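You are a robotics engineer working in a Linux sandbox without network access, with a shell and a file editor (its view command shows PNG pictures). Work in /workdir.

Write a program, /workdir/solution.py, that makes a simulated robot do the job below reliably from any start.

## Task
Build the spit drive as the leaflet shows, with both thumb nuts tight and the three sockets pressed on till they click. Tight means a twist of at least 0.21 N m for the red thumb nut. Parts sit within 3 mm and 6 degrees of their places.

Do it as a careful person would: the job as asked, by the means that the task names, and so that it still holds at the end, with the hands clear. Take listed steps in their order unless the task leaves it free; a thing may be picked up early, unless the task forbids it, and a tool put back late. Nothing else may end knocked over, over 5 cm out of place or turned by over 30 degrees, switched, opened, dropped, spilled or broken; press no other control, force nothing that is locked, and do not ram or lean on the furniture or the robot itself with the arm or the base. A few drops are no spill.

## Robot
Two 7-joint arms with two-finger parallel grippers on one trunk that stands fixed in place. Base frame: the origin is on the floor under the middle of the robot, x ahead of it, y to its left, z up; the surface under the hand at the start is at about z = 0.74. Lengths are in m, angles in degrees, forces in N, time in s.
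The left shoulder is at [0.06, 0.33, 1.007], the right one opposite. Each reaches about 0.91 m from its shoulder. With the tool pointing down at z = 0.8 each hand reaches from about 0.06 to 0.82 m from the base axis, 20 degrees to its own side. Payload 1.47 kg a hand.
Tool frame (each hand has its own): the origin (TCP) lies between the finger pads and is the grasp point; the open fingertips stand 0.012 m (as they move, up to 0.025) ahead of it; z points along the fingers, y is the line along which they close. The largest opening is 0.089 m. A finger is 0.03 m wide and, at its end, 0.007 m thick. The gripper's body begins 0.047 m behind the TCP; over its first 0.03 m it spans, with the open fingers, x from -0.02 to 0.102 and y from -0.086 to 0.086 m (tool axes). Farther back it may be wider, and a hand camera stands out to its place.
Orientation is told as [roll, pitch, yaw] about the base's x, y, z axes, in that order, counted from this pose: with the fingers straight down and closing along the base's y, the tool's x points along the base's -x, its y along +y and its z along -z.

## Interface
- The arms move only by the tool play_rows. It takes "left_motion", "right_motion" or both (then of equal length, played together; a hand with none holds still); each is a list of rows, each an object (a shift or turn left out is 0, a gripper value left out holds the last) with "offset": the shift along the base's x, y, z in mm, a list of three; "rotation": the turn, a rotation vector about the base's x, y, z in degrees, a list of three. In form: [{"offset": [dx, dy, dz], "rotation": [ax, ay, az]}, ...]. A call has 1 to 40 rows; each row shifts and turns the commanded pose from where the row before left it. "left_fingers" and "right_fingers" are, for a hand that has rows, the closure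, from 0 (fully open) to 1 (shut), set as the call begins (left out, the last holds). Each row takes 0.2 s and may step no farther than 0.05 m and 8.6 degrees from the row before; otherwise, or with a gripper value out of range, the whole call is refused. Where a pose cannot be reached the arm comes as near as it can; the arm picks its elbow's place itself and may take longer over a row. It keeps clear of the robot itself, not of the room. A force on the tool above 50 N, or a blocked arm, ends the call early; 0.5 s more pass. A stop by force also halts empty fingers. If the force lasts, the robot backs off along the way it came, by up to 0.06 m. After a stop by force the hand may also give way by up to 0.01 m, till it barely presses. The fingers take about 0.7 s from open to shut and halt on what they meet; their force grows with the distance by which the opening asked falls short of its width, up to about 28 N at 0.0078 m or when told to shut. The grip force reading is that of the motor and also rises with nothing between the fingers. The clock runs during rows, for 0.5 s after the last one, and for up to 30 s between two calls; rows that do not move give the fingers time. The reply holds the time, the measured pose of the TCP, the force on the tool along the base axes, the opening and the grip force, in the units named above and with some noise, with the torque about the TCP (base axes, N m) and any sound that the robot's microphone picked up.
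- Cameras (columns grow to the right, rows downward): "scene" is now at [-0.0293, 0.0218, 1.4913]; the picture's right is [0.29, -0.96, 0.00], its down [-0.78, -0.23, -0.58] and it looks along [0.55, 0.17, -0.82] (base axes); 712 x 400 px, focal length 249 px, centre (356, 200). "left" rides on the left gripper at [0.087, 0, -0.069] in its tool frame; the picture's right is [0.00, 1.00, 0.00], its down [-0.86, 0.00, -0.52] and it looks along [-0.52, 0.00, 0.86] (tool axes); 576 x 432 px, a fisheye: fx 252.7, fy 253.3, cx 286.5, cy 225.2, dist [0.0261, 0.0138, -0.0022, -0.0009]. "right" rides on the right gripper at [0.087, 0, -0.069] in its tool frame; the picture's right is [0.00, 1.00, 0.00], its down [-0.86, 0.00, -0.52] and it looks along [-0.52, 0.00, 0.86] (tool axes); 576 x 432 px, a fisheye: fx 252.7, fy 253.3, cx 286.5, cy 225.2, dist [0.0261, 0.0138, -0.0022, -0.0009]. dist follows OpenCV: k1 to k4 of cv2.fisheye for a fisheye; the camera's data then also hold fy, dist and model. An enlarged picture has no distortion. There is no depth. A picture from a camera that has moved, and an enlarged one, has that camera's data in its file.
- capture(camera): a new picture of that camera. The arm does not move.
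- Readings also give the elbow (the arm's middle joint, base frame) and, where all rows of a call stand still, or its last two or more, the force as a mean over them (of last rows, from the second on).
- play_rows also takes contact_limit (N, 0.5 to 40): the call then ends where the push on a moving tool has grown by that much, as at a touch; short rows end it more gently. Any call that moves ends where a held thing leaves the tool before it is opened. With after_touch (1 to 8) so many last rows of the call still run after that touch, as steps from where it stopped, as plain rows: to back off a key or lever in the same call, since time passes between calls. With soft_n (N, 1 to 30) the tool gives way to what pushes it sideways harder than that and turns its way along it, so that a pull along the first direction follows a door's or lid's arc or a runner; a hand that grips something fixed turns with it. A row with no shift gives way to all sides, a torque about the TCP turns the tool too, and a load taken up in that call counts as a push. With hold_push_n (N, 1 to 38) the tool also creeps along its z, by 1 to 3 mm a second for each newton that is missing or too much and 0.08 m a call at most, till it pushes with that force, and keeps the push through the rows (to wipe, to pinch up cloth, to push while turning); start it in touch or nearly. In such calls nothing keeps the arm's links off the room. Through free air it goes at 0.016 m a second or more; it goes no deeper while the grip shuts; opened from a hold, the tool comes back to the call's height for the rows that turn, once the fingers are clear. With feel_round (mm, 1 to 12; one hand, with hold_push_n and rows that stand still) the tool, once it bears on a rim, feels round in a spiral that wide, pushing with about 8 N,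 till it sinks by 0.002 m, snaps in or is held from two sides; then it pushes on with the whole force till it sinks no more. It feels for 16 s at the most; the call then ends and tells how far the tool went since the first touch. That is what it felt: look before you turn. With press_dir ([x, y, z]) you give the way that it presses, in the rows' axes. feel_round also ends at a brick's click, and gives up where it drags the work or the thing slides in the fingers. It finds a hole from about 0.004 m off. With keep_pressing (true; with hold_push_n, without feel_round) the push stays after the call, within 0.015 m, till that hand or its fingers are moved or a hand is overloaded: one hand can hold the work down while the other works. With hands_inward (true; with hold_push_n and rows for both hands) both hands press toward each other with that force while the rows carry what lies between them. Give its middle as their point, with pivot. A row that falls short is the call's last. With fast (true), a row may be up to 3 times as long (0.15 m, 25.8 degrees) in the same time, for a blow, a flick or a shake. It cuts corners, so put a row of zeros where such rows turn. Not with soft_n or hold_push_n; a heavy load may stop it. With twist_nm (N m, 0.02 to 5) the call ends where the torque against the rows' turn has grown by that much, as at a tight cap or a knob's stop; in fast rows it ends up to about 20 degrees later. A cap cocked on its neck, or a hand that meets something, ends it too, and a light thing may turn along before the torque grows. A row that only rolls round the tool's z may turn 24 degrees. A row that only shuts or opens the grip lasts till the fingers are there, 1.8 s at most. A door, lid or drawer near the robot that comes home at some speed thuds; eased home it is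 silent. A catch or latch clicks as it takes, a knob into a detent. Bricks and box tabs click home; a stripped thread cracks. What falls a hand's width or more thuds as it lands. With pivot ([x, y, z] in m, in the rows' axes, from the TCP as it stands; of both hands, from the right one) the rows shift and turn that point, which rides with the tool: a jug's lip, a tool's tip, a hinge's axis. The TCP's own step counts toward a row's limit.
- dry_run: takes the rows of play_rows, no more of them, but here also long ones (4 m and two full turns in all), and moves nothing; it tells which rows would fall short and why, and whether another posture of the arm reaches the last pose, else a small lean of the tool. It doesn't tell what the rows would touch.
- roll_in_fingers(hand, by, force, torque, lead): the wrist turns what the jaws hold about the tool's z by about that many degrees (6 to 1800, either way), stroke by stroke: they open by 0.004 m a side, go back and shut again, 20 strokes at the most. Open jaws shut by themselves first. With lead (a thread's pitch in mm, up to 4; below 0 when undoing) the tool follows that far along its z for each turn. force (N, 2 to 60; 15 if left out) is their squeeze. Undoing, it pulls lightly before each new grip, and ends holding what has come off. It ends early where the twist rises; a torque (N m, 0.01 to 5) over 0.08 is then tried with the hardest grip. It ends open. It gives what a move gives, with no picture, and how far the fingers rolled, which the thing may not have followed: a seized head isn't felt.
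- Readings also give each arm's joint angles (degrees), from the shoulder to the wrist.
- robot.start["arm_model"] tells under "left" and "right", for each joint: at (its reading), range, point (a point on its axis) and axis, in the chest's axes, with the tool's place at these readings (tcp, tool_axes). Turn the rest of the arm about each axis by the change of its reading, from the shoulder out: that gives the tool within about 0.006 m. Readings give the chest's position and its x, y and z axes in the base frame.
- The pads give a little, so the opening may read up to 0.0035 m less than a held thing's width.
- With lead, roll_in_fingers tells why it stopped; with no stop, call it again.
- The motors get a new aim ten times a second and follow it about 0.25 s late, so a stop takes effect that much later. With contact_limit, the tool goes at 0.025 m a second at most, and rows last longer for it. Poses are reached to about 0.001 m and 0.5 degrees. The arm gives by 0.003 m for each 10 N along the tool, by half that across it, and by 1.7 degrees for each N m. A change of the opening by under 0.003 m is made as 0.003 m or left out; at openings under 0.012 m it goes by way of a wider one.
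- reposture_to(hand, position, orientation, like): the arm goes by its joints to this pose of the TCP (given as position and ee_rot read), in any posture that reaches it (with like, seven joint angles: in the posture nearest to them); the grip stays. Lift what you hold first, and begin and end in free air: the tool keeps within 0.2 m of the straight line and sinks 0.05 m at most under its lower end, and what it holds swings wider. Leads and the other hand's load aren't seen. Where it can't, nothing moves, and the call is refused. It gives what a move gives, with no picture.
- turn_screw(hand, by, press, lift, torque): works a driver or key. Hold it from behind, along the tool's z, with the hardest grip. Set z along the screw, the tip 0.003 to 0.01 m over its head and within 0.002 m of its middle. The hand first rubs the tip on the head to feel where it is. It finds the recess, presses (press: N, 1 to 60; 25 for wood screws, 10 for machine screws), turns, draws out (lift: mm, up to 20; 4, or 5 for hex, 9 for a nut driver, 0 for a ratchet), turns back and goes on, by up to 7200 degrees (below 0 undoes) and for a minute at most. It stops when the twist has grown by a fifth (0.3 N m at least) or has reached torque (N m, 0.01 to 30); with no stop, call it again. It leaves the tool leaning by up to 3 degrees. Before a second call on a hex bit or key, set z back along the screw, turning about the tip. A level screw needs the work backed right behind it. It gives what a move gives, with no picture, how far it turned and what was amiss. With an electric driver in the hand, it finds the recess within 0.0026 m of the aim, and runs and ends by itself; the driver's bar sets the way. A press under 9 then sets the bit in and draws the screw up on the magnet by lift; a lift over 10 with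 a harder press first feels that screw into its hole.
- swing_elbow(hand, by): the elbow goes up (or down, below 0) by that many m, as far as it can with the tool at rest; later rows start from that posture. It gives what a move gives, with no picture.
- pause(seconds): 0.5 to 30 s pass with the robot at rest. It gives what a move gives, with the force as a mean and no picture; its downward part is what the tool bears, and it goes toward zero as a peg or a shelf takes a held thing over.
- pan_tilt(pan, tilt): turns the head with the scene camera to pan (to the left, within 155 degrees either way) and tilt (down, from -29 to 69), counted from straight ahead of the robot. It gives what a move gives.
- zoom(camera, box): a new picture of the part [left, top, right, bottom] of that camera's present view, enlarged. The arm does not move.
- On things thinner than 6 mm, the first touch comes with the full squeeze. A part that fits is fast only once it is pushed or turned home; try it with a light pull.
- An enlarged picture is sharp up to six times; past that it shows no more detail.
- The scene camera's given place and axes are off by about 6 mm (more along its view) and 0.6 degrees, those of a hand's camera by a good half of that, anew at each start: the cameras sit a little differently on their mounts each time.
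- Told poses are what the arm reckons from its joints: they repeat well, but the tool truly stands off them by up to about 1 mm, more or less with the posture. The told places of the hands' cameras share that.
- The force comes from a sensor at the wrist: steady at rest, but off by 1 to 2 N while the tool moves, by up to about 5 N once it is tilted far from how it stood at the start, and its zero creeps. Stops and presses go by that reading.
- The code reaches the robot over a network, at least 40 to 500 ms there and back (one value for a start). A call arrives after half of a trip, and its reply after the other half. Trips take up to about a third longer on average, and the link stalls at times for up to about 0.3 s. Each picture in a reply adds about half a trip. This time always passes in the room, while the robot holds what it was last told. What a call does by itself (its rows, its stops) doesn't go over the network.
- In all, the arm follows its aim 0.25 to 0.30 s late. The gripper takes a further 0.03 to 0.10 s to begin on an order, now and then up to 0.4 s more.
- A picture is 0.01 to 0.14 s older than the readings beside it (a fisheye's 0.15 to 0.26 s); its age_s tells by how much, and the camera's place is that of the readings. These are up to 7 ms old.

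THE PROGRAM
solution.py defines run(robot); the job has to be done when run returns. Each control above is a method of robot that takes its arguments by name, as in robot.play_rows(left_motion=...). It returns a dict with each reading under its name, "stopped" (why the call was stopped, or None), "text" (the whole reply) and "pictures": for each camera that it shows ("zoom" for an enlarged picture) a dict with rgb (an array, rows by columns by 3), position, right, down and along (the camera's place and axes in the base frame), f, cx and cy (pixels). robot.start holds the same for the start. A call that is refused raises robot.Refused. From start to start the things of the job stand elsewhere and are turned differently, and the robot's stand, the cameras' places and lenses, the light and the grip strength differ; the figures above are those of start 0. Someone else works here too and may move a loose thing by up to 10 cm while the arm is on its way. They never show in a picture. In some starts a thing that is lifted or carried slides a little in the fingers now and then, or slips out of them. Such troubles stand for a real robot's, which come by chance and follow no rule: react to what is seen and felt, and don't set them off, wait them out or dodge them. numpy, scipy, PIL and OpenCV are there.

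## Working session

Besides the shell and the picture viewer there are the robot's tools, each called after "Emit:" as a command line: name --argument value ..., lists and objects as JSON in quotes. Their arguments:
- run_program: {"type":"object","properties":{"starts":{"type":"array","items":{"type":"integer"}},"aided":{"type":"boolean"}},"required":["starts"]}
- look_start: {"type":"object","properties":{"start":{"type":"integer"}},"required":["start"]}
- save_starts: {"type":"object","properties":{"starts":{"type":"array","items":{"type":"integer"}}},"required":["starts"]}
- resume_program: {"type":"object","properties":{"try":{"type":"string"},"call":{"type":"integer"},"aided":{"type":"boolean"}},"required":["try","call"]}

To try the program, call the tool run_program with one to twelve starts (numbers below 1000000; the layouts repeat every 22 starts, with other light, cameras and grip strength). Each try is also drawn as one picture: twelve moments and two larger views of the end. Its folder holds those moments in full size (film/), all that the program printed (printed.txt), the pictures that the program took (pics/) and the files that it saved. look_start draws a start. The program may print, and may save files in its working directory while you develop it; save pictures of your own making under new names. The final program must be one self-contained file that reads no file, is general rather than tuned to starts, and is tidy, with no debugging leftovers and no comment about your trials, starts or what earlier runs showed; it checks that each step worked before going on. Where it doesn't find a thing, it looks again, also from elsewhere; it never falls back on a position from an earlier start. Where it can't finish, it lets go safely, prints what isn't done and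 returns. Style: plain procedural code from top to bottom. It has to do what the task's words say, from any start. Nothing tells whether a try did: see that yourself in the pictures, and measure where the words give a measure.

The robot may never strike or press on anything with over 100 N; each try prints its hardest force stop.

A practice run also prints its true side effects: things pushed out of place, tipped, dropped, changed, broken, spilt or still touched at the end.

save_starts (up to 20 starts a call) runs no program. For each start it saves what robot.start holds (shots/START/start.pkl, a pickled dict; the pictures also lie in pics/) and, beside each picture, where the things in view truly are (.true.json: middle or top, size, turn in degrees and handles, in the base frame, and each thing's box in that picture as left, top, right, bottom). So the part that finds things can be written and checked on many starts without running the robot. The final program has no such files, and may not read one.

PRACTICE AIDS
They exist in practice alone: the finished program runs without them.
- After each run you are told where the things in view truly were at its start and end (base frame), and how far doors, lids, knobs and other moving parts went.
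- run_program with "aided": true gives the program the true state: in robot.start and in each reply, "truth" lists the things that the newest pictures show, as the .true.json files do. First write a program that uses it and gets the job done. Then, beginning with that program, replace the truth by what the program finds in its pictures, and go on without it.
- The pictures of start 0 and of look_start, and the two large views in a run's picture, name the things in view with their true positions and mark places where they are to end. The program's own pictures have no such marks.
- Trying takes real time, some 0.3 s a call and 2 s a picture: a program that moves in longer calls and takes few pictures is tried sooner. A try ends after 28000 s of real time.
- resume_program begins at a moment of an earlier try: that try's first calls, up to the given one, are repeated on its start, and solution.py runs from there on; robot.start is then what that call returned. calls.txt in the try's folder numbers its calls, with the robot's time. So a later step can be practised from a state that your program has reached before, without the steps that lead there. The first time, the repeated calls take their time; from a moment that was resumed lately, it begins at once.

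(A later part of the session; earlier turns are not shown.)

```bash
cd /workdir && ls dev runs && wc -l dev/p*.py dev/core.py
```

```text
dev:
build.sh
core.py
core_v1.py
core_v2.py
dbg.py
debug.py
e1.py
e2.py
e3.py
e4.py
e5.py
e6.py
e7.py
e8.py
e9.py
grid.py
lg.py
lg.sh
lib0.py
off.sh
old_p5.py
old_p7.py
p1_head.py
p2_move.py
p3_cam.py
p4_wire.py
p5_room.py
p6_find.py
p6b_stray.py
p7_work.py
parts_tmp.py
res.sh
show.py
t_stray.py
vis0.py
x1.npy
x_cal.py
x_drop.py
x_nut.py
x_prof.py
x_resume.py
x_survey.py

runs:
002_start1
003_start1
004_start1
005_start1
006_start1
007_start1
008_start1
009_start1
010_start1
011_start1
012_start18
012_start4
013_start4
014_start4
015_start4
016_start12
016_start18
016_start6
016_start8
017_start10
017_start14
017_start16
017_start3
017_start5
017_start9
018_start14
019_start10
019_start12
020_start12
021_start14
021_start3
   151 dev/p1_head.py
    75 dev/p2_move.py
    46 dev/p3_cam.py
   182 dev/p4_wire.py
   219 dev/p5_room.py
   205 dev/p6_find.py
   171 dev/p6b_stray.py
   576 dev/p7_work.py
     2 dev/parts_tmp.py
  1625 dev/core.py
  3252 total
```

```bash
cd /workdir/dev && cat p1_head.py p2_move.py
```

```text
"""Build the spit drive: gears, sleeves, bearing bar, thumb nuts and sockets, in the leaflet's order.

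Lengths are in m and angles in degrees. A tool pose is [x, y, z, head, tilt]: head is the bearing
of the camera's side of the gripper, tilt the lean of the fingers from straight down toward head.
A sixth value, where given, is their lean to the left of that.
"""
from contextlib import suppress
from functools import lru_cache
from types import SimpleNamespace

import cv2
import numpy as np
from scipy.optimize import least_squares
from scipy.spatial import Delaunay
from scipy.spatial.transform import Rotation

MM = 0.001
UP = np.array([0.0, 0.0, 1.0])
HANDS = ("left", "right")
SIDE = {"left": 1, "right": -1}

TABLE = 0.74
DECK = TABLE + 0.050                    # top of the base
PITCH = 0.0566                          # from pin to pin
STUD = 0.178                            # from the middle pin to a stud
POSTS = np.array([-STUD, -2 * PITCH, -PITCH, 0, PITCH, 2 * PITCH, STUD])
POST_TOPS = DECK + MM * np.array([50, 20, 20, 20, 20, 20, 50])
BASE_HALF = (0.199, 0.049)
BAR_HALF = (0.195, 0.020)
REST = TABLE + 0.014                    # top of the bar's rest
LEAFLET_HALF, LEAFLET_HEIGHT, LEAFLET_LEAN, LEAFLET_FOOT = 0.21, 0.265, 0.152, 0.193


def kind_of(posts, seat, period, width, floor, *tiers):
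    """Sizes in mm: the foot's height over the deck when home, the width that is gripped, how low over
    the foot the fingertips go, and the shape as (radius, bottom, top) tiers. The yaw repeats every period."""
    radius, bottom, top = MM * np.array(max(tiers))
    return SimpleNamespace(posts=posts, seat=DECK + seat * MM, period=period, width=width * MM, floor=floor * MM,
                           tiers=np.array(tiers) * MM, height=tiers[-1][2] * MM,
                           radius=radius, waist=(bottom + top) / 2, face=top)


KINDS = {  # in the leaflet's order
    "brass gear": kind_of((1, 3, 5), 0, 18, 20, 13, (38, 0, 10), (10, 10, 35), (6, 35, 46)),
    "white gear": kind_of((2, 4), 0, 30, 20, 12.5, (24, 0, 10), (10, 10, 24)),
    "sleeve": kind_of((0, 6), 0, 0, 19, 6, (9.5, 0, 26)),
    "bar": kind_of((3,), 26, 180, 40, -4.5, (20, 0, 8)),
    "thumb nut": kind_of((0, 6), 34, 0, 30, 5, (9, 0, 7), (15, 7, 19)),
    "socket": kind_of((1, 3, 5), 35, 90, 27, 8, (13.5, 0, 32)),
}
TEETH = {"brass gear": (20, [(30.6, 2.4), (33.3, 2.3), (35.9, 1.6), (38.3, 0.7)]),   # count, and (radius, half width)
         "white gear": (12, [(16.2, 2.6), (19, 2.5), (21.6, 1.8), (24, 0.7)])}       # along a flank, in mm

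FULL_OPEN = 0.0889
PLAY = 0.010                            # how much wider than a part the fingers open
FINGER = 0.015                          # its thickness
SLANT = 12                              # of the fingers that reach under the deck's edge
TOUCH = 5                               # N; a push that ends a careful move
FIRM = 41                               # N; the most that a socket is pressed with
FULL_STRETCH = 0.632                    # from the shoulder to the wrist
WRIST_RANGE = 155                       # of the head, either way from outward
TILTS = (0, 4, 8, 13, 18, 24, 30, 36, 42, -4, -8, -13)
GRIPS = ([(tilt, shift, 0) for tilt in TILTS for shift in (0, 0.007, -0.007)]   # the pads may stand ahead or behind,
         + [(tilt, 0, 0.006) for tilt in (0, 4, -4)])                           # or higher than usual
HOVER = DECK + 0.120                    # from here a carried part clears all that is on the base
SKIM = 0.012                            # how high a carried part passes over what is under it
LEANS = np.arange(-30, 51, 10)          # the tilts that turn a fallen part over
PARKED = {hand: np.array([0.25, SIDE[hand] * 0.56, 1.05, SIDE[hand] * 20, 0]) for hand in HANDS}
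PARKED_JOINTS = [-21, -39, -21, 134, -13, 83, -16]

MAP_CELL, MAP_CORNER, MAP_SHAPE = 0.002, np.array([0.0, -0.9]), (650, 900)
SPOTTED = {"brass gear": 0.17, "white gear": 0.5, "thumb nut": 0.55, "socket": 0.62, "sleeve": 0.5}  # least quality
SURE = {"brass gear": 0.3, "white gear": 0.5, "thumb nut": 0.55, "socket": 0.55, "sleeve": 0.5, "bar": 0.5}
ON_POST = 0.42                          # least quality where a post or the fingers hide some of a part
STANDS_OFF = {"thumb nut": 0.0073, "socket": 0.005}   # over their seats, till they are screwed or pressed on
TIGHT = 0.35                            # N m; well over the 0.21 that is asked
LEAD = 0.00125
SIGHTS = ((2, -115, 0.96), (-1, -70, 0.885), (3, -25, 0.89), (0, 25, 0.96), (3, 70, 0.96), (-1, 115, 0.89),
          (2, 90, 0.92), (1, 0, 0.92), (2, -90, 0.92))   # post (from the middle to the hand's side), turn, height
SEARCH_PLACES = [(ahead, side * aside, turn) for turn in (0, 70) for side in (1, -1)
                 for ahead, aside in ((0.1, 0.12), (0.1, 0.42), (-0.16, 0.42), (-0.16, 0.12))]


class Trouble(Exception):
    """A step did not work."""


# ---------------------------------------------------------------- geometry

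def bearing(v):
    return np.degrees(np.arctan2(v[1], v[0]))


def toward(angle):
    return np.array([np.cos(np.radians(angle)), np.sin(np.radians(angle))])


def distance(a, b):
    """Between two points, seen from above."""
    return np.hypot(a[0] - b[0], a[1] - b[1])


def wrap(angle, period=360.0):
    return (angle + period / 2) % period - period / 2


def turn_z(angle):
    c, s = toward(angle)
    return np.array([[c, -s, 0], [s, c, 0], [0, 0, 1]])


def turn_y(angle):
    c, s = toward(angle)
    return np.array([[c, 0, s], [0, 1, 0], [-s, 0, c]])


def tool_axes(head, tilt, roll=0.0):
    c, s = toward(tilt)
    turn = Rotation.from_euler("ZX", [head, roll], degrees=True).as_matrix()
    return turn @ np.array([[c, 0, s], [0, -1, 0], [s, 0, -c]])


def tip_depth(opening):
    """How far the fingertips stand ahead of the TCP."""
    return MM * np.interp(opening / MM, [0, 22, 34, 44, 67, 89], [25.4, 25.2, 24.6, 23.6, 19.4, 12.1])


def wrist_distance(job, hand, positions, pointings):
    """How far the wrist is from the shoulder with the TCP at these positions, pointing these ways."""
    ways = positions - 0.247 * pointings - job.shoulder[hand]
    along = np.sum(ways * pointings, axis=-1)
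    return np.hypot(along, np.sqrt(np.sum(ways * ways, axis=-1) - along ** 2) - 0.076)


def stretch(job, hand, pose):
    return wrist_distance(job, hand, pose[:3], tool_axes(*pose[3:])[:, 2])


def outward(job, hand, point):
    """The bearing from a shoulder to a point: with this head the last joint is in mid range."""
    return bearing(np.asarray(point[:2]) - job.shoulder[hand][:2])


def nearer_hand(job, point):
    return min(HANDS, key=lambda hand: distance(job.shoulder[hand], point) - 0.01 * (hand == job.busy))


def post_top(job, index):
    return np.r_[job.base[:2] + POSTS[index] * toward(job.base[2]), POST_TOPS[index]]


# ---------------------------------------------------------------- moving

def call(job, control, **arguments):
    """Use a control of the robot and keep its readings."""
    reply = getattr(job.robot, control)(**arguments)
    job.reading.update({key: value for key, value in reply.items() if key != "pictures"})
    return reply


def measured_axes(job, hand):
    turn = Rotation.from_euler("xyz", job.reading[hand + "_ee_rot"], degrees=True)
    return turn.as_matrix() @ np.diag([-1.0, 1.0, -1.0])


def pose_of(job, hand):
    """The measured tool pose, with the head counted as far round as the wrist is turned."""
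    position = np.array(job.reading[hand + "_position"])
    axes = measured_axes(job, hand)
    rough = outward(job, hand, position) + SIDE[hand] * job.reading[hand + "_joint angles"][6]
    head = rough + wrap(bearing(axes[:, 1]) + 90 - rough)
    return np.r_[position, head, np.degrees(np.arcsin(axes[2, 0]))]


def opening_of(job, hand):
    return job.reading[hand + "_opening"]


def poses_between(start, goal, step, turn):
    change = goal - start
    count = max(np.linalg.norm(change[:3]) / step, np.linalg.norm(change[3:]) / turn, 1)
    count = int(np.ceil(count))
    return [start + change * k / count for k in range(1, count + 1)]


def closure(opening):
    return float(np.clip(1 - opening / FULL_OPEN, 0, 1))


def move(job, hand, *goals, step=0.04, turn=8.0, rest=0, opening=None, **options):
    """Go through the goals in straight lines; returns why the arm stopped early, or None."""
    if opening is not None:
        options[hand + "_fingers"] = closure(opening)
    pose, axes = pose_of(job, hand), measured_axes(job, hand)
    pose, rows = np.r_[pose, -np.degrees(np.arcsin(axes[2, 1]))], []
    for goal in goals:
        for ahead in poses_between(pose, np.r_[goal, 0][:6], step, turn):
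            axes_ahead = tool_axes(*ahead[3:])
            rotation = Rotation.from_matrix(axes_ahead @ axes.T).as_rotvec(degrees=True)
            rows.append({"offset": ((ahead[:3] - pose[:3]) / MM).tolist(), "rotation": rotation.tolist()})
            pose, axes = ahead, axes_ahead
    rows += [{}] * rest
    for first in range(0, len(rows), 40):
        reply = call(job, "play_rows", **{hand + "_motion": rows[first:first + 40]}, **options)
        if reply["stopped"]:
            return reply["stopped"]
    return None


def set_fingers(job, hand, opening):
    """Drive the fingers to an opening; 0 grips with full force."""
    call(job, "play_rows", **{hand + "_motion": [{}], hand + "_fingers": closure(opening)})


def settle(job, hand, goal):
    """Take out what the arm is still off a pose."""
    for _ in range(3):
        miss = abs(pose_of(job, hand) - goal)
        if miss[:2].max() > 0.4 * MM or miss[3:].max() > 0.25:
            move(job, hand, goal, contact_limit=TOUCH)


def raised(pose, height):
    return pose + np.r_[height * UP, 0, 0]
```

```bash
cd /workdir/dev && cat p3_cam.py p4_wire.py
```

```text
# ---------------------------------------------------------------- pictures

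def camera_axes(picture):
    return np.column_stack([picture["right"], picture["down"], picture["along"]])


def corrected(picture, error):
    """A picture with its camera's mounting error (shift and turn, in camera axes) taken out."""
    axes = camera_axes(picture)
    return SimpleNamespace(rgb=picture["rgb"], f=picture["f"], centre=np.array([picture["cx"], picture["cy"]]),
                           position=picture["position"] + axes @ error[:3],
                           axes=axes @ Rotation.from_rotvec(error[3:]).as_matrix(), raw=picture, edges={})


def project(view, points):
    seen = (points - view.position) @ view.axes
    return view.centre + view.f * seen[..., :2] / np.maximum(seen[..., 2:], 1e-3)


def in_picture(view, points, border):
    pixels = project(view, points)
    return np.all((pixels > border) & (pixels < np.array(view.rgb.shape[1::-1]) - 1 - border), axis=-1)


def look(job, camera, point, radius):
    """An enlarged picture of what lies within the radius of a point."""
    lens = job.lens[camera]
    if camera == "scene":
        position, axes = lens["position"], camera_axes(lens)
    else:
        tool = measured_axes(job, camera)
        position = pose_of(job, camera)[:3] + tool @ job.mount[camera][0]
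        axes = tool @ job.mount[camera][1]
    ray = (np.asarray(point) - position) @ axes
    off_axis = np.arctan2(np.hypot(*ray[:2]), ray[2])
    spread = np.arctan2(radius, np.linalg.norm(ray))
    if camera == "scene":
        off_axis, spread = np.tan(off_axis), np.tan(spread)
    middle = np.array([lens["cx"], lens["cy"]]) + lens["f"] * off_axis * toward(bearing(ray))
    size = np.array(lens["rgb"].shape[1::-1]) - 1
    half = np.clip(lens["f"] * spread * (np.array([1, 0.56]) if camera == "scene" else np.ones(2)), 25, size / 2)
    middle = np.clip(middle, half, size - half)
    reply = call(job, "zoom", camera=camera, box=np.r_[middle - half, middle + half].round().tolist())
    return corrected(reply["pictures"]["zoom"], job.camera_error[camera])


# ---------------------------------------------------------------- outlines
# An outline is an array of edge points about a thing's foot: place, direction, and whether the
# point goes round with the thing's yaw.

def edge_points(places, directions, spins):
    return np.column_stack([np.asarray(places) * MM, directions, np.full(len(places), float(spins))])


def ring(radius, z, facing=None, count=None):
    """A level circle (sizes in mm), or only its half that faces the given bearing."""
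    count = count or int(16 + 2 * radius)
    if facing is None:
        angles = np.linspace(0, 360, count, endpoint=False)
    else:
        angles = facing + np.linspace(-75, 75, count // 2)
    c, s = toward(angles)
    return edge_points(np.c_[radius * c, radius * s, z + 0 * c], np.c_[-s, c, 0 * c], False)


def spokes(radius, z, count):
    """What a rim of teeth looks like whatever its yaw."""
    c, s = toward(np.linspace(0, 360, count, endpoint=False))
    return edge_points(np.c_[radius * c, radius * s, z + 0 * c], np.c_[c, s, 0 * c], False)


def lines(corners, spacing, spins=True):
    pieces = []
    for a, b in zip(np.array(corners[:-1], float), np.array(corners[1:], float)):
        count = max(1, round(np.linalg.norm(b - a) / spacing))
        places = a + np.outer((np.arange(count) + 0.5) / count, b - a)
        pieces.append(edge_points(places, np.tile((b - a) / np.linalg.norm(b - a), (count, 1)), spins))
    return np.vstack(pieces)


def rectangle(x, y, z, spacing):
    return lines([[a * x / MM, b * y / MM, z] for a, b in ((-1, -1), (1, -1), (1, 1), (-1, 1), (-1, -1))], spacing)


def flanks(radius, low, high, facing):
    """The two sides of an upright cylinder as seen from a bearing."""
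    feet = [radius * toward(facing + side) for side in (-87, 87)]
    return np.vstack([lines([[*foot, low], [*foot, high]], 2.5, False) for foot in feet])


def placed(outline, yaw, shift=(0, 0, 0)):
    result = outline.copy()
    spins = outline[:, 6] > 0
    for columns in (slice(0, 3), slice(3, 6)):
        result[spins, columns] = outline[spins, columns] @ turn_z(yaw).T
    result[:, :3] += shift
    return result


@lru_cache
def teeth(kind):
    """The top edges of a gear's teeth."""
    count, profile = TEETH[kind]
    root = profile[0][0]
    tooth = [lines([[r, side * w, 10] for r, w in profile], 3) for side in (-1, 1)]
    tooth.append(placed(lines([[root, -1, 10], [root, 1, 10]], 3), 180 / count))
    return np.vstack([placed(np.vstack(tooth), 360 * k / count) for k in range(count)])


def square_hole():
    return lines([[7.2, 0, 32], [0, 7.2, 32], [-7.2, 0, 32], [0, -7.2, 32], [7.2, 0, 32]], 1.2)


def outline_of(kind, facing):
    """The edges of a thing that show from the bearing `facing`."""
    if kind == "brass gear":
        pieces = [teeth(kind), ring(4.9, 46), ring(5.9, 45, facing), ring(10, 33.5, facing), flanks(10, 14, 32, facing)]
    elif kind == "white gear":
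        pieces = [teeth(kind), ring(4.3, 23.3), ring(5, 24), ring(9.8, 23.6), ring(10, 10, facing)]
    elif kind == "sleeve":
        pieces = [ring(4.3, 25.3), ring(5, 26), ring(9.3, 25.3), ring(9.3, 0, facing), flanks(9.3, 2, 24, facing)]
    elif kind == "thumb nut":
        pieces = [ring(4.2, 18.4), ring(4.8, 19), ring(14.5, 19), ring(14.7, 7, facing)]
    elif kind == "socket":
        pieces = [square_hole(), ring(13.35, 32), ring(13.35, 0, facing), flanks(13.35, 2, 30, facing)]
    elif kind == "pin":
        pieces = [ring(2.8, 0), ring(4, -1.2, facing), flanks(4, -12, -2, facing)]
    elif kind == "stud":
        pieces = [ring(3, 0), ring(4, -1, facing), flanks(4, -12, -2, facing)]
    elif kind == "bar":
        holes = [placed(ring(radius, 8), 0, (place, 0, 0))
                 for place, radius in zip(POSTS[[0, 1, 3, 5, 6]], (5.2, 10.9, 10.9, 10.9, 5.2))]
        pieces = holes + [rectangle(*BAR_HALF, 8, 6)]
    elif kind == "base":
        pieces = [placed(outline_of("stud" if abs(place) == STUD else "pin", facing - 90), 0, (place, 0, top - DECK))
                  for place, top in zip(POSTS, POST_TOPS)] + [rectangle(*BASE_HALF, 0, 14)]
    else:
        corners = [[side * LEAFLET_HALF, -up * LEAFLET_LEAN, up * LEAFLET_HEIGHT]
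                   for side, up in ((-1, 0), (1, 0), (1, 1), (-1, 1), (-1, 0))]
        pieces = [lines(np.array(corners) / MM + 2 * UP, 20)]
    outline = np.vstack(pieces)
    if kind in ("bar", "base"):
        outline[:, 6] = 1
    return outline


# ---------------------------------------------------------------- matching outlines

def edge_field(view, blur, power):
    """Each pixel's edge direction as a doubled angle; power 1 leaves the contrast out."""
    blur = round(max(blur, 0.8) * 2) / 2
    if (blur, power) not in view.edges:
        image = cv2.GaussianBlur(np.sqrt(view.rgb.astype(np.float32) + 8), (0, 0), blur)
        gx, gy = cv2.Sobel(image, cv2.CV_32F, 1, 0), cv2.Sobel(image, cv2.CV_32F, 0, 1)
        energy = (gx * gx + gy * gy).sum(2)
        scale = (energy + 4 * np.median(energy) + 0.02 / blur ** 2) ** -power
        view.edges[blur, power] = np.dstack([(gx * gx - gy * gy).sum(2) * scale, 2 * (gx * gy).sum(2) * scale])
    return view.edges[blur, power]


def edge_scores(view, outline, shifts, blur, power=1.0):
    """How well the picture's edges follow the outline at each of the shifts (blur in m)."""
    distance = np.linalg.norm(shifts.mean(0) + outline[:, :3].mean(0) - view.position)
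    field = edge_field(view, blur * view.f / distance, power).astype(np.float32)
    points = ((outline[:, :3] - view.position) @ view.axes).astype(np.float32)
    along = (outline[:, 3:6] @ view.axes).astype(np.float32)
    cx, cy, f = np.float32([*view.centre, view.f])
    scores = []
    for batch in np.array_split((shifts @ view.axes).astype(np.float32), len(shifts) // 4000 + 1):
        depth = np.maximum(batch[:, 2:] + points[:, 2], 0.001)
        x, y = (batch[:, :1] + points[:, 0]) / depth, (batch[:, 1:2] + points[:, 1]) / depth
        dx, dy = along[:, 0] - x * along[:, 2], along[:, 1] - y * along[:, 2]
        edge = cv2.remap(field, cx + f * x, cy + f * y, cv2.INTER_LINEAR)
        agreement = edge[..., 0] * (dy * dy - dx * dx) - edge[..., 1] * 2 * dx * dy
        scores.append((agreement / (dx * dx + dy * dy + 1e-9)).mean(1))
    return np.concatenate(scores)


def grid_of(*axes):
    return np.stack(np.meshgrid(*axes, indexing="ij"), -1).reshape(-1, len(axes))


def fit(view, outline, start, span, step, finest=0.1 * MM):
    """Fit [x, y, z, yaw, lean] within start +- span, from a grid of that step down to a fine one.

    The lean is about the y axis. Returns the pose and its quality, from 0 (no such edges) to 1.
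    """
    def posed(yaw, lean):
        result, axes = placed(outline, yaw), turn_y(lean)
        return np.c_[(result[:, :3] - middle) @ axes.T + middle, result[:, 3:6] @ axes.T]

    middle = UP * outline[:, 2].mean()
    best, span = np.array(start, float), np.array(span, float)
    reach = np.linalg.norm(outline[:, :3] - middle, axis=1).max()
    while True:
        steps = np.r_[[step] * 3, [np.degrees(1.5 * step / reach)] * 2]
        ranges = [b + s * np.arange(-n, n + 1) for b, s, n in zip(best, steps, np.ceil(span / steps - 1e-6))]
        shifts, turns = grid_of(*ranges[:3]), grid_of(*ranges[3:])
        scores = np.array([edge_scores(view, posed(*turn), shifts, 0.5 * step, 0.8) for turn in turns])
        i, j = np.unravel_index(scores.argmax(), scores.shape)
        best = np.r_[shifts[j], turns[i]]
        if step <= finest:
            break
        span, step = np.where(span > 0, steps, 0), step / 2
    edges = posed(*best[3:])
    shown = in_picture(view, edges[:, :3] + best[:3], 0).mean()
    quality = edge_scores(view, edges, best[None, :3], 0.25 * MM)[0] / max(shown, 0.4)
    return np.r_[best[:3] + middle - turn_y(best[4]) @ middle, best[3:]], quality


def fit_upright(view, kind, foot, reach, step=1.2 * MM):
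    """Fit a thing that stands upright near a known place."""
    outline = outline_of(kind, bearing(view.position - foot))
    return fit(view, outline, [*foot, 0, 0], [reach, reach, 0, KINDS[kind].period / 2 if kind in KINDS else 0, 0], step)


def fit_held(view, kind, foot, yaw, head, span):
    """Fit a part between the fingers, in axes that are turned to the head: it can only lean about y."""
    frame = turn_z(head)
    turned = SimpleNamespace(**{**vars(view), "position": view.position @ frame, "axes": frame.T @ view.axes})
    outline = placed(outline_of(kind, 0), yaw - head)
    if "gear" in kind:
        ahead, aside = outline[:, 0], abs(outline[:, 1])
        outline = outline[(outline[:, 6] == 0) | (ahead > 0.003 + 0.4 * (KINDS[kind].radius - aside))]
    pose, quality = fit(turned, outline, [*foot @ frame, 0, 0], span, (1.5 if kind == "bar" else 0.9) * MM)
    return frame @ pose[:3], pose[3] + yaw, pose[4], quality
```

```bash
cd /workdir/dev && cat p5_room.py
```

```text
# ---------------------------------------------------------------- room for the gripper

def box(pose, xs, ys):
    corners = np.array([[xs[0], ys[0]], [xs[1], ys[0]], [xs[1], ys[1]], [xs[0], ys[1]]])
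    return pose[:2] + corners @ turn_z(pose[2])[:2, :2].T


def disc(centre, radius):
    return centre[:2] + radius * toward(np.arange(0, 360, 15)).T


def height_map(job, parts, apart=(9, 9)):
    """How high the fixtures and these parts stand, without the round things at the point `apart`."""
    def around(half):
        return -half, half

    blocks = [(DECK, box(job.base, *map(around, BASE_HALF))),
              (TABLE + 0.007, box(job.base, around(BASE_HALF[0] + 0.021), around(0.012)))]
    blocks.append((REST, box(job.rest, around(0.146), around(0.007))))
    blocks += [(REST + 0.004, box(job.rest, end + np.array(around(0.007)), around(0.035))) for end in around(0.146)]
    blocks += [(TABLE + (up + 0.04) * LEAFLET_HEIGHT,
                box(job.leaflet, around(LEAFLET_HALF), (-LEAFLET_FOOT, -up * LEAFLET_LEAN)))
               for up in np.linspace(0, 1, 26)]
    rounds = [(post_top(job, post), 0.004, 0) for post in range(len(POSTS))]
    for part in parts:
        if part.kind == "bar":
            blocks.append((part.foot[2] + 0.008, box(np.r_[part.foot[:2], part.yaw], *map(around, BAR_HALF))))
        else:
            rounds += [(part.foot, radius, top) for radius, _, top in KINDS[part.kind].tiers]
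    blocks += [(foot[2] + top, disc(foot, radius)) for foot, radius, top in rounds if distance(foot, apart) > 0.004]
    heights = np.full(MAP_SHAPE, TABLE, np.float32)
    for top, corners in sorted(blocks, key=lambda block: block[0]):
        cells = ((corners - MAP_CORNER) / MAP_CELL)[:, ::-1]
        cv2.fillConvexPoly(heights, (16 * cells).round().astype(np.int32), float(top), shift=4)
    return heights


def widened(heights, margin):
    size = 2 * round(margin / MAP_CELL) + 1
    return cv2.dilate(heights, cv2.getStructuringElement(cv2.MORPH_ELLIPSE, (size, size)))


def height_at(heights, points):
    cells = np.clip(((points[..., :2] - MAP_CORNER) / MAP_CELL).round().astype(int), 0, np.array(MAP_SHAPE) - 1)
    return heights[cells[..., 0], cells[..., 1]]


def gripper_points(opening):
    """Points on the gripper's skin, in the tool frame."""
    half, tip = opening / 2 / MM, tip_depth(opening) / MM
    finger = [(0, tip - 41), (0, tip), (7, tip), (7, tip - 6), (15, tip - 9), (15, tip - 41), (48, -46), (48, -75)]
    points = [lines([[x, side * (half + y), z] for y, z in finger], 5)[:, :3]
              for side in (-1, 1) for x in (-16, -8, 0, 8, 16)]
    for sizes in (((-22, 22, 6), (-52, 52, 12), (-47, -100, 3)), ((22, 105, 10), (-18, 18, 5), (-62, -100, 2)),
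                  ((-57, -22, 5), (-30, 30, 7), (-84, -123, 2)), ((-60, 60, 4), (-60, 60, 4), (-150, -300, 4))):
        points.append(MM * grid_of(*(np.linspace(*size) for size in sizes)))
    return np.vstack(points)


def gap_under(heights, points, pose):
    """How far the tool's points could sink from that pose before one touches."""
    points = pose[:3] + points @ tool_axes(*pose[3:]).T
    return (points[:, 2] - height_at(heights, points)).min()


def hovering(pose):
    return np.r_[pose[:2], HOVER, pose[3:]]


def vantage(job, hand, point, z, turn=0.0, tilt=0.0):
    """A pose over a point, or as near it as the arm reaches, with the head turned from outward."""
    out = outward(job, hand, point)
    pose = np.r_[point[:2], z, out + turn, tilt]
    while stretch(job, hand, pose) > FULL_STRETCH - 0.005:
        pose[:2] -= 0.005 * toward(out)
    return pose


def free_ways(job, hand, start, goal, points):
    """Ways with as much room as there is: straight, drawn back from the leaflet, or along a side of the base."""
    routes = [[start, goal]]
    for back, z in ((0.04, HOVER), (0.1, HOVER), (0.18, HOVER), (0.28, HOVER), (0.15, 1.08)):
        routes.append([start] + [np.r_[pose[0] - back, pose[1], max(pose[2], z), pose[3:]] for pose in (start, goal)] + [goal])
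    for x in job.base[0] + np.array([-0.115, 0.115] if job.held else []):
        routes += [[start, np.r_[x, goal[1:]], goal], [start, np.r_[x, start[1:]], np.r_[x, goal[1:]], goal]]
    ways = [np.array([start] + [pose for a, b in zip(route, route[1:]) for pose in poses_between(a, b, 0.018, 6)])
            for route in routes]
    heights = height_map(job, job.parts)
    for margin in (0.02, 0.008, 0.002):
        wide = widened(heights, margin)
        free = [(route, poses) for route, poses in zip(routes, ways)
                if all(gap_under(wide, points, pose) > 0.004 and stretch(job, hand, pose) < FULL_STRETCH + 0.004
                       for pose in poses[1:])]
        if free:
            return free
    raise Trouble("there is no free way for the hand")


def skimming(job, ways, points):
    """The lowest of these ways, brought down near to what is under it: a part that slips won't fall far.

    It still passes over any loose part, wherever that may have been moved to.
    """
    tallest = max([KINDS[part.kind].height for part in job.parts if part.post is None], default=0)
    wide = widened(np.maximum(height_map(job, job.parts), TABLE + tallest + 3 * MM - SKIM), 0.02)
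    for poses in ways:
        least = np.minimum([pose[2] - gap_under(wide, points, pose) + SKIM for pose in poses], poses[:, 2])
        apart = abs(np.arange(len(poses)) - np.arange(len(poses))[:, None])
        poses[:, 2] = (least - 0.018 * np.maximum(apart - 1, 0)).max(1)
    lowest = min(poses[:, 2].min() for poses in ways)
    return min(ways, key=lambda poses: np.sum(poses[:, 2] - lowest + 0.015))


def travel(job, hand, goal, **options):
    """Bring a hand to a pose in free air; the other hand makes way. A held part first goes straight up."""
    if job.busy not in (None, hand):
        park(job)
    job.busy, job.base = hand, job.bases.get(hand, job.base)
    start, points = pose_of(job, hand), gripper_points(max(opening_of(job, hand), options.get("opening", 0)))
    if job.held:
        points = np.vstack([points, job.held.points])
        poses = skimming(job, [poses for _, poses in free_ways(job, hand, hovering(start), goal, points)], points)
        stopped = move(job, hand, poses[0], *poses, step=0.026, **options)
        check_grip(job, hand)
    else:
        stopped = move(job, hand, *free_ways(job, hand, start, goal, points)[0][0][1:], **options)
    if stopped:
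        raise Trouble(f"the {hand} hand was stopped on its way: {stopped}")


def park(job):
    if job.busy:
        travel(job, job.busy, PARKED[job.busy])
        job.busy = None


# ---------------------------------------------------------------- choosing grips

def grip_pose(kind, foot, head, tilt=0, shift=0, higher=0):
    """The tool pose that holds an upright part, with the fingertips as low as that kind allows."""
    cosine, sine = toward(tilt)
    tips = max(foot[2] + KINDS[kind].floor + higher, TABLE + 2 * MM)
    z = tips + tip_depth(KINDS[kind].width) * cosine + 0.016 * abs(sine)
    return np.r_[foot[:2] + shift * toward(head), z, head, tilt]


def station_costs(job, part, foot, heads, turn):
    """For each hand, grip and head, how awkward it is to hold the part at a place; inf where it can't be."""
    heights = height_map(job, [other for other in job.parts if other is not part], foot)
    maps = [(cost, widened(heights, margin)) for margin, cost in ((0.002, 70), (0.004, 25), (0.008, 10), (0.012, 0))]
    points = gripper_points(KINDS[part.kind].width + PLAY)
    turns = np.array([turn_z(head).T for head in heads])
    costs = np.full((len(HANDS), len(GRIPS), len(heads)), np.inf)
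    for g, (tilt, shift, higher) in enumerate(GRIPS):
        if tilt * shift > 0 and abs(tilt) > 18:
            continue
        axes = tool_axes(0, tilt)
        skin = foot + (grip_pose(part.kind, foot, 0, *GRIPS[g])[:3] - foot + points @ axes.T) @ turns
        tight = np.full(len(heads), np.inf)
        for cost, wide in maps:
            tight[(skin[..., 2] - height_at(wide, skin)).min(1) > MM] = cost
        for index, hand in enumerate(HANDS):
            wrist = wrap(heads - outward(job, hand, foot))
            reach = wrist_distance(job, hand, np.r_[foot[:2], HOVER] + shift * turns[:, 0], axes[:, 2] @ turns)
            cost = (tight + 0.06 * abs(wrist - turn) + 0.3 * np.maximum(abs(wrist) - 120, 0) + 200 * np.maximum(reach - 0.6, 0)
                    + 0.5 * abs(tilt) + 6 * (shift != 0) + 45 * (higher != 0))
            costs[index, g] = np.where((abs(wrist) <= WRIST_RANGE) & (reach <= FULL_STRETCH), cost, np.inf)
    return costs


def plan_move(job, part, goal, goal_yaw, turn, hands=HANDS):
    """The least awkward way for one hand to take a part to a goal; `turn` is the head it likes best."""
    period = KINDS[part.kind].period or 6
    steps = np.arange(0, 360, 6)
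    heads = part.yaw + steps, part.yaw + wrap(goal_yaw - part.yaw, period) + steps
    taking, putting = (station_costs(job, part, foot, options, turn) for foot, options in zip((part.foot, goal), heads))
    if part.kind == "bar":
        taking[..., steps % 180 > 0] = np.inf
    best = SimpleNamespace(cost=np.inf)
    for hand in hands:
        index = HANDS.index(hand)
        outs = outward(job, hand, part.foot), outward(job, hand, goal)
        first, last = (out + wrap(options - out) for out, options in zip(outs, heads))
        costs = taking[index][:, :, None] + putting[index][:, None, :] + 0.03 * abs(last - first[:, None])
        costs += 0.03 * abs(first - pose_of(job, hand)[3])[:, None] + 4 * (hand != job.busy)
        costs[:, (steps - steps[:, None]) % period > 0] = np.inf
        g, i, j = np.unravel_index(costs.argmin(), costs.shape)
        if costs[g, i, j] < best.cost:
            best = SimpleNamespace(cost=costs[g, i, j], hand=hand, goal=goal, yaw=goal_yaw,
                                   take=grip_pose(part.kind, part.foot, first[i], *GRIPS[g]),
                                   put=grip_pose(part.kind, goal, last[j], *GRIPS[g]))
    return best


def free_places(job, part):
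    """Places on the table with room round them, amid the things that are known to stand on it."""
    known = np.vstack([job.ground, box(job.base, *[(-half, half) for half in BASE_HALF]), job.leaflet[:2], job.rest[:2]])
    places = grid_of(np.arange(0.2, 0.9, 0.02), np.arange(-0.7, 0.7, 0.02), [TABLE])
    wide = widened(height_map(job, [other for other in job.parts if other is not part]), KINDS[part.kind].radius + 0.025)
    return places[(Delaunay(known).find_simplex(places[:, :2]) >= 0) & (height_at(wide, places) < TABLE + MM)]


def plan_relay(job, part, goal, goal_yaw, turn):
    """The first of two moves that take a part to a goal by way of the table."""
    places = free_places(job, part)
    farther = np.max([np.linalg.norm(places[:, :2] - job.shoulder[hand][:2], axis=1) for hand in HANDS], axis=0)
    best, tried = SimpleNamespace(cost=np.inf), [part.foot]
    others = [other for other in job.parts if other is not part]
    for place in places[np.argsort(farther)]:
        if len(tried) > 6 or min(distance(place, other) for other in tried) < 0.07:
            continue
        tried.append(place)
        first = plan_move(job, part, place, part.yaw, turn)
        later = SimpleNamespace(**{**vars(job), "parts": others})
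        first.cost += plan_move(later, SimpleNamespace(kind=part.kind, foot=place, yaw=part.yaw), goal, goal_yaw, turn).cost
        best = min(best, first, key=lambda plan: plan.cost)
    return best
```

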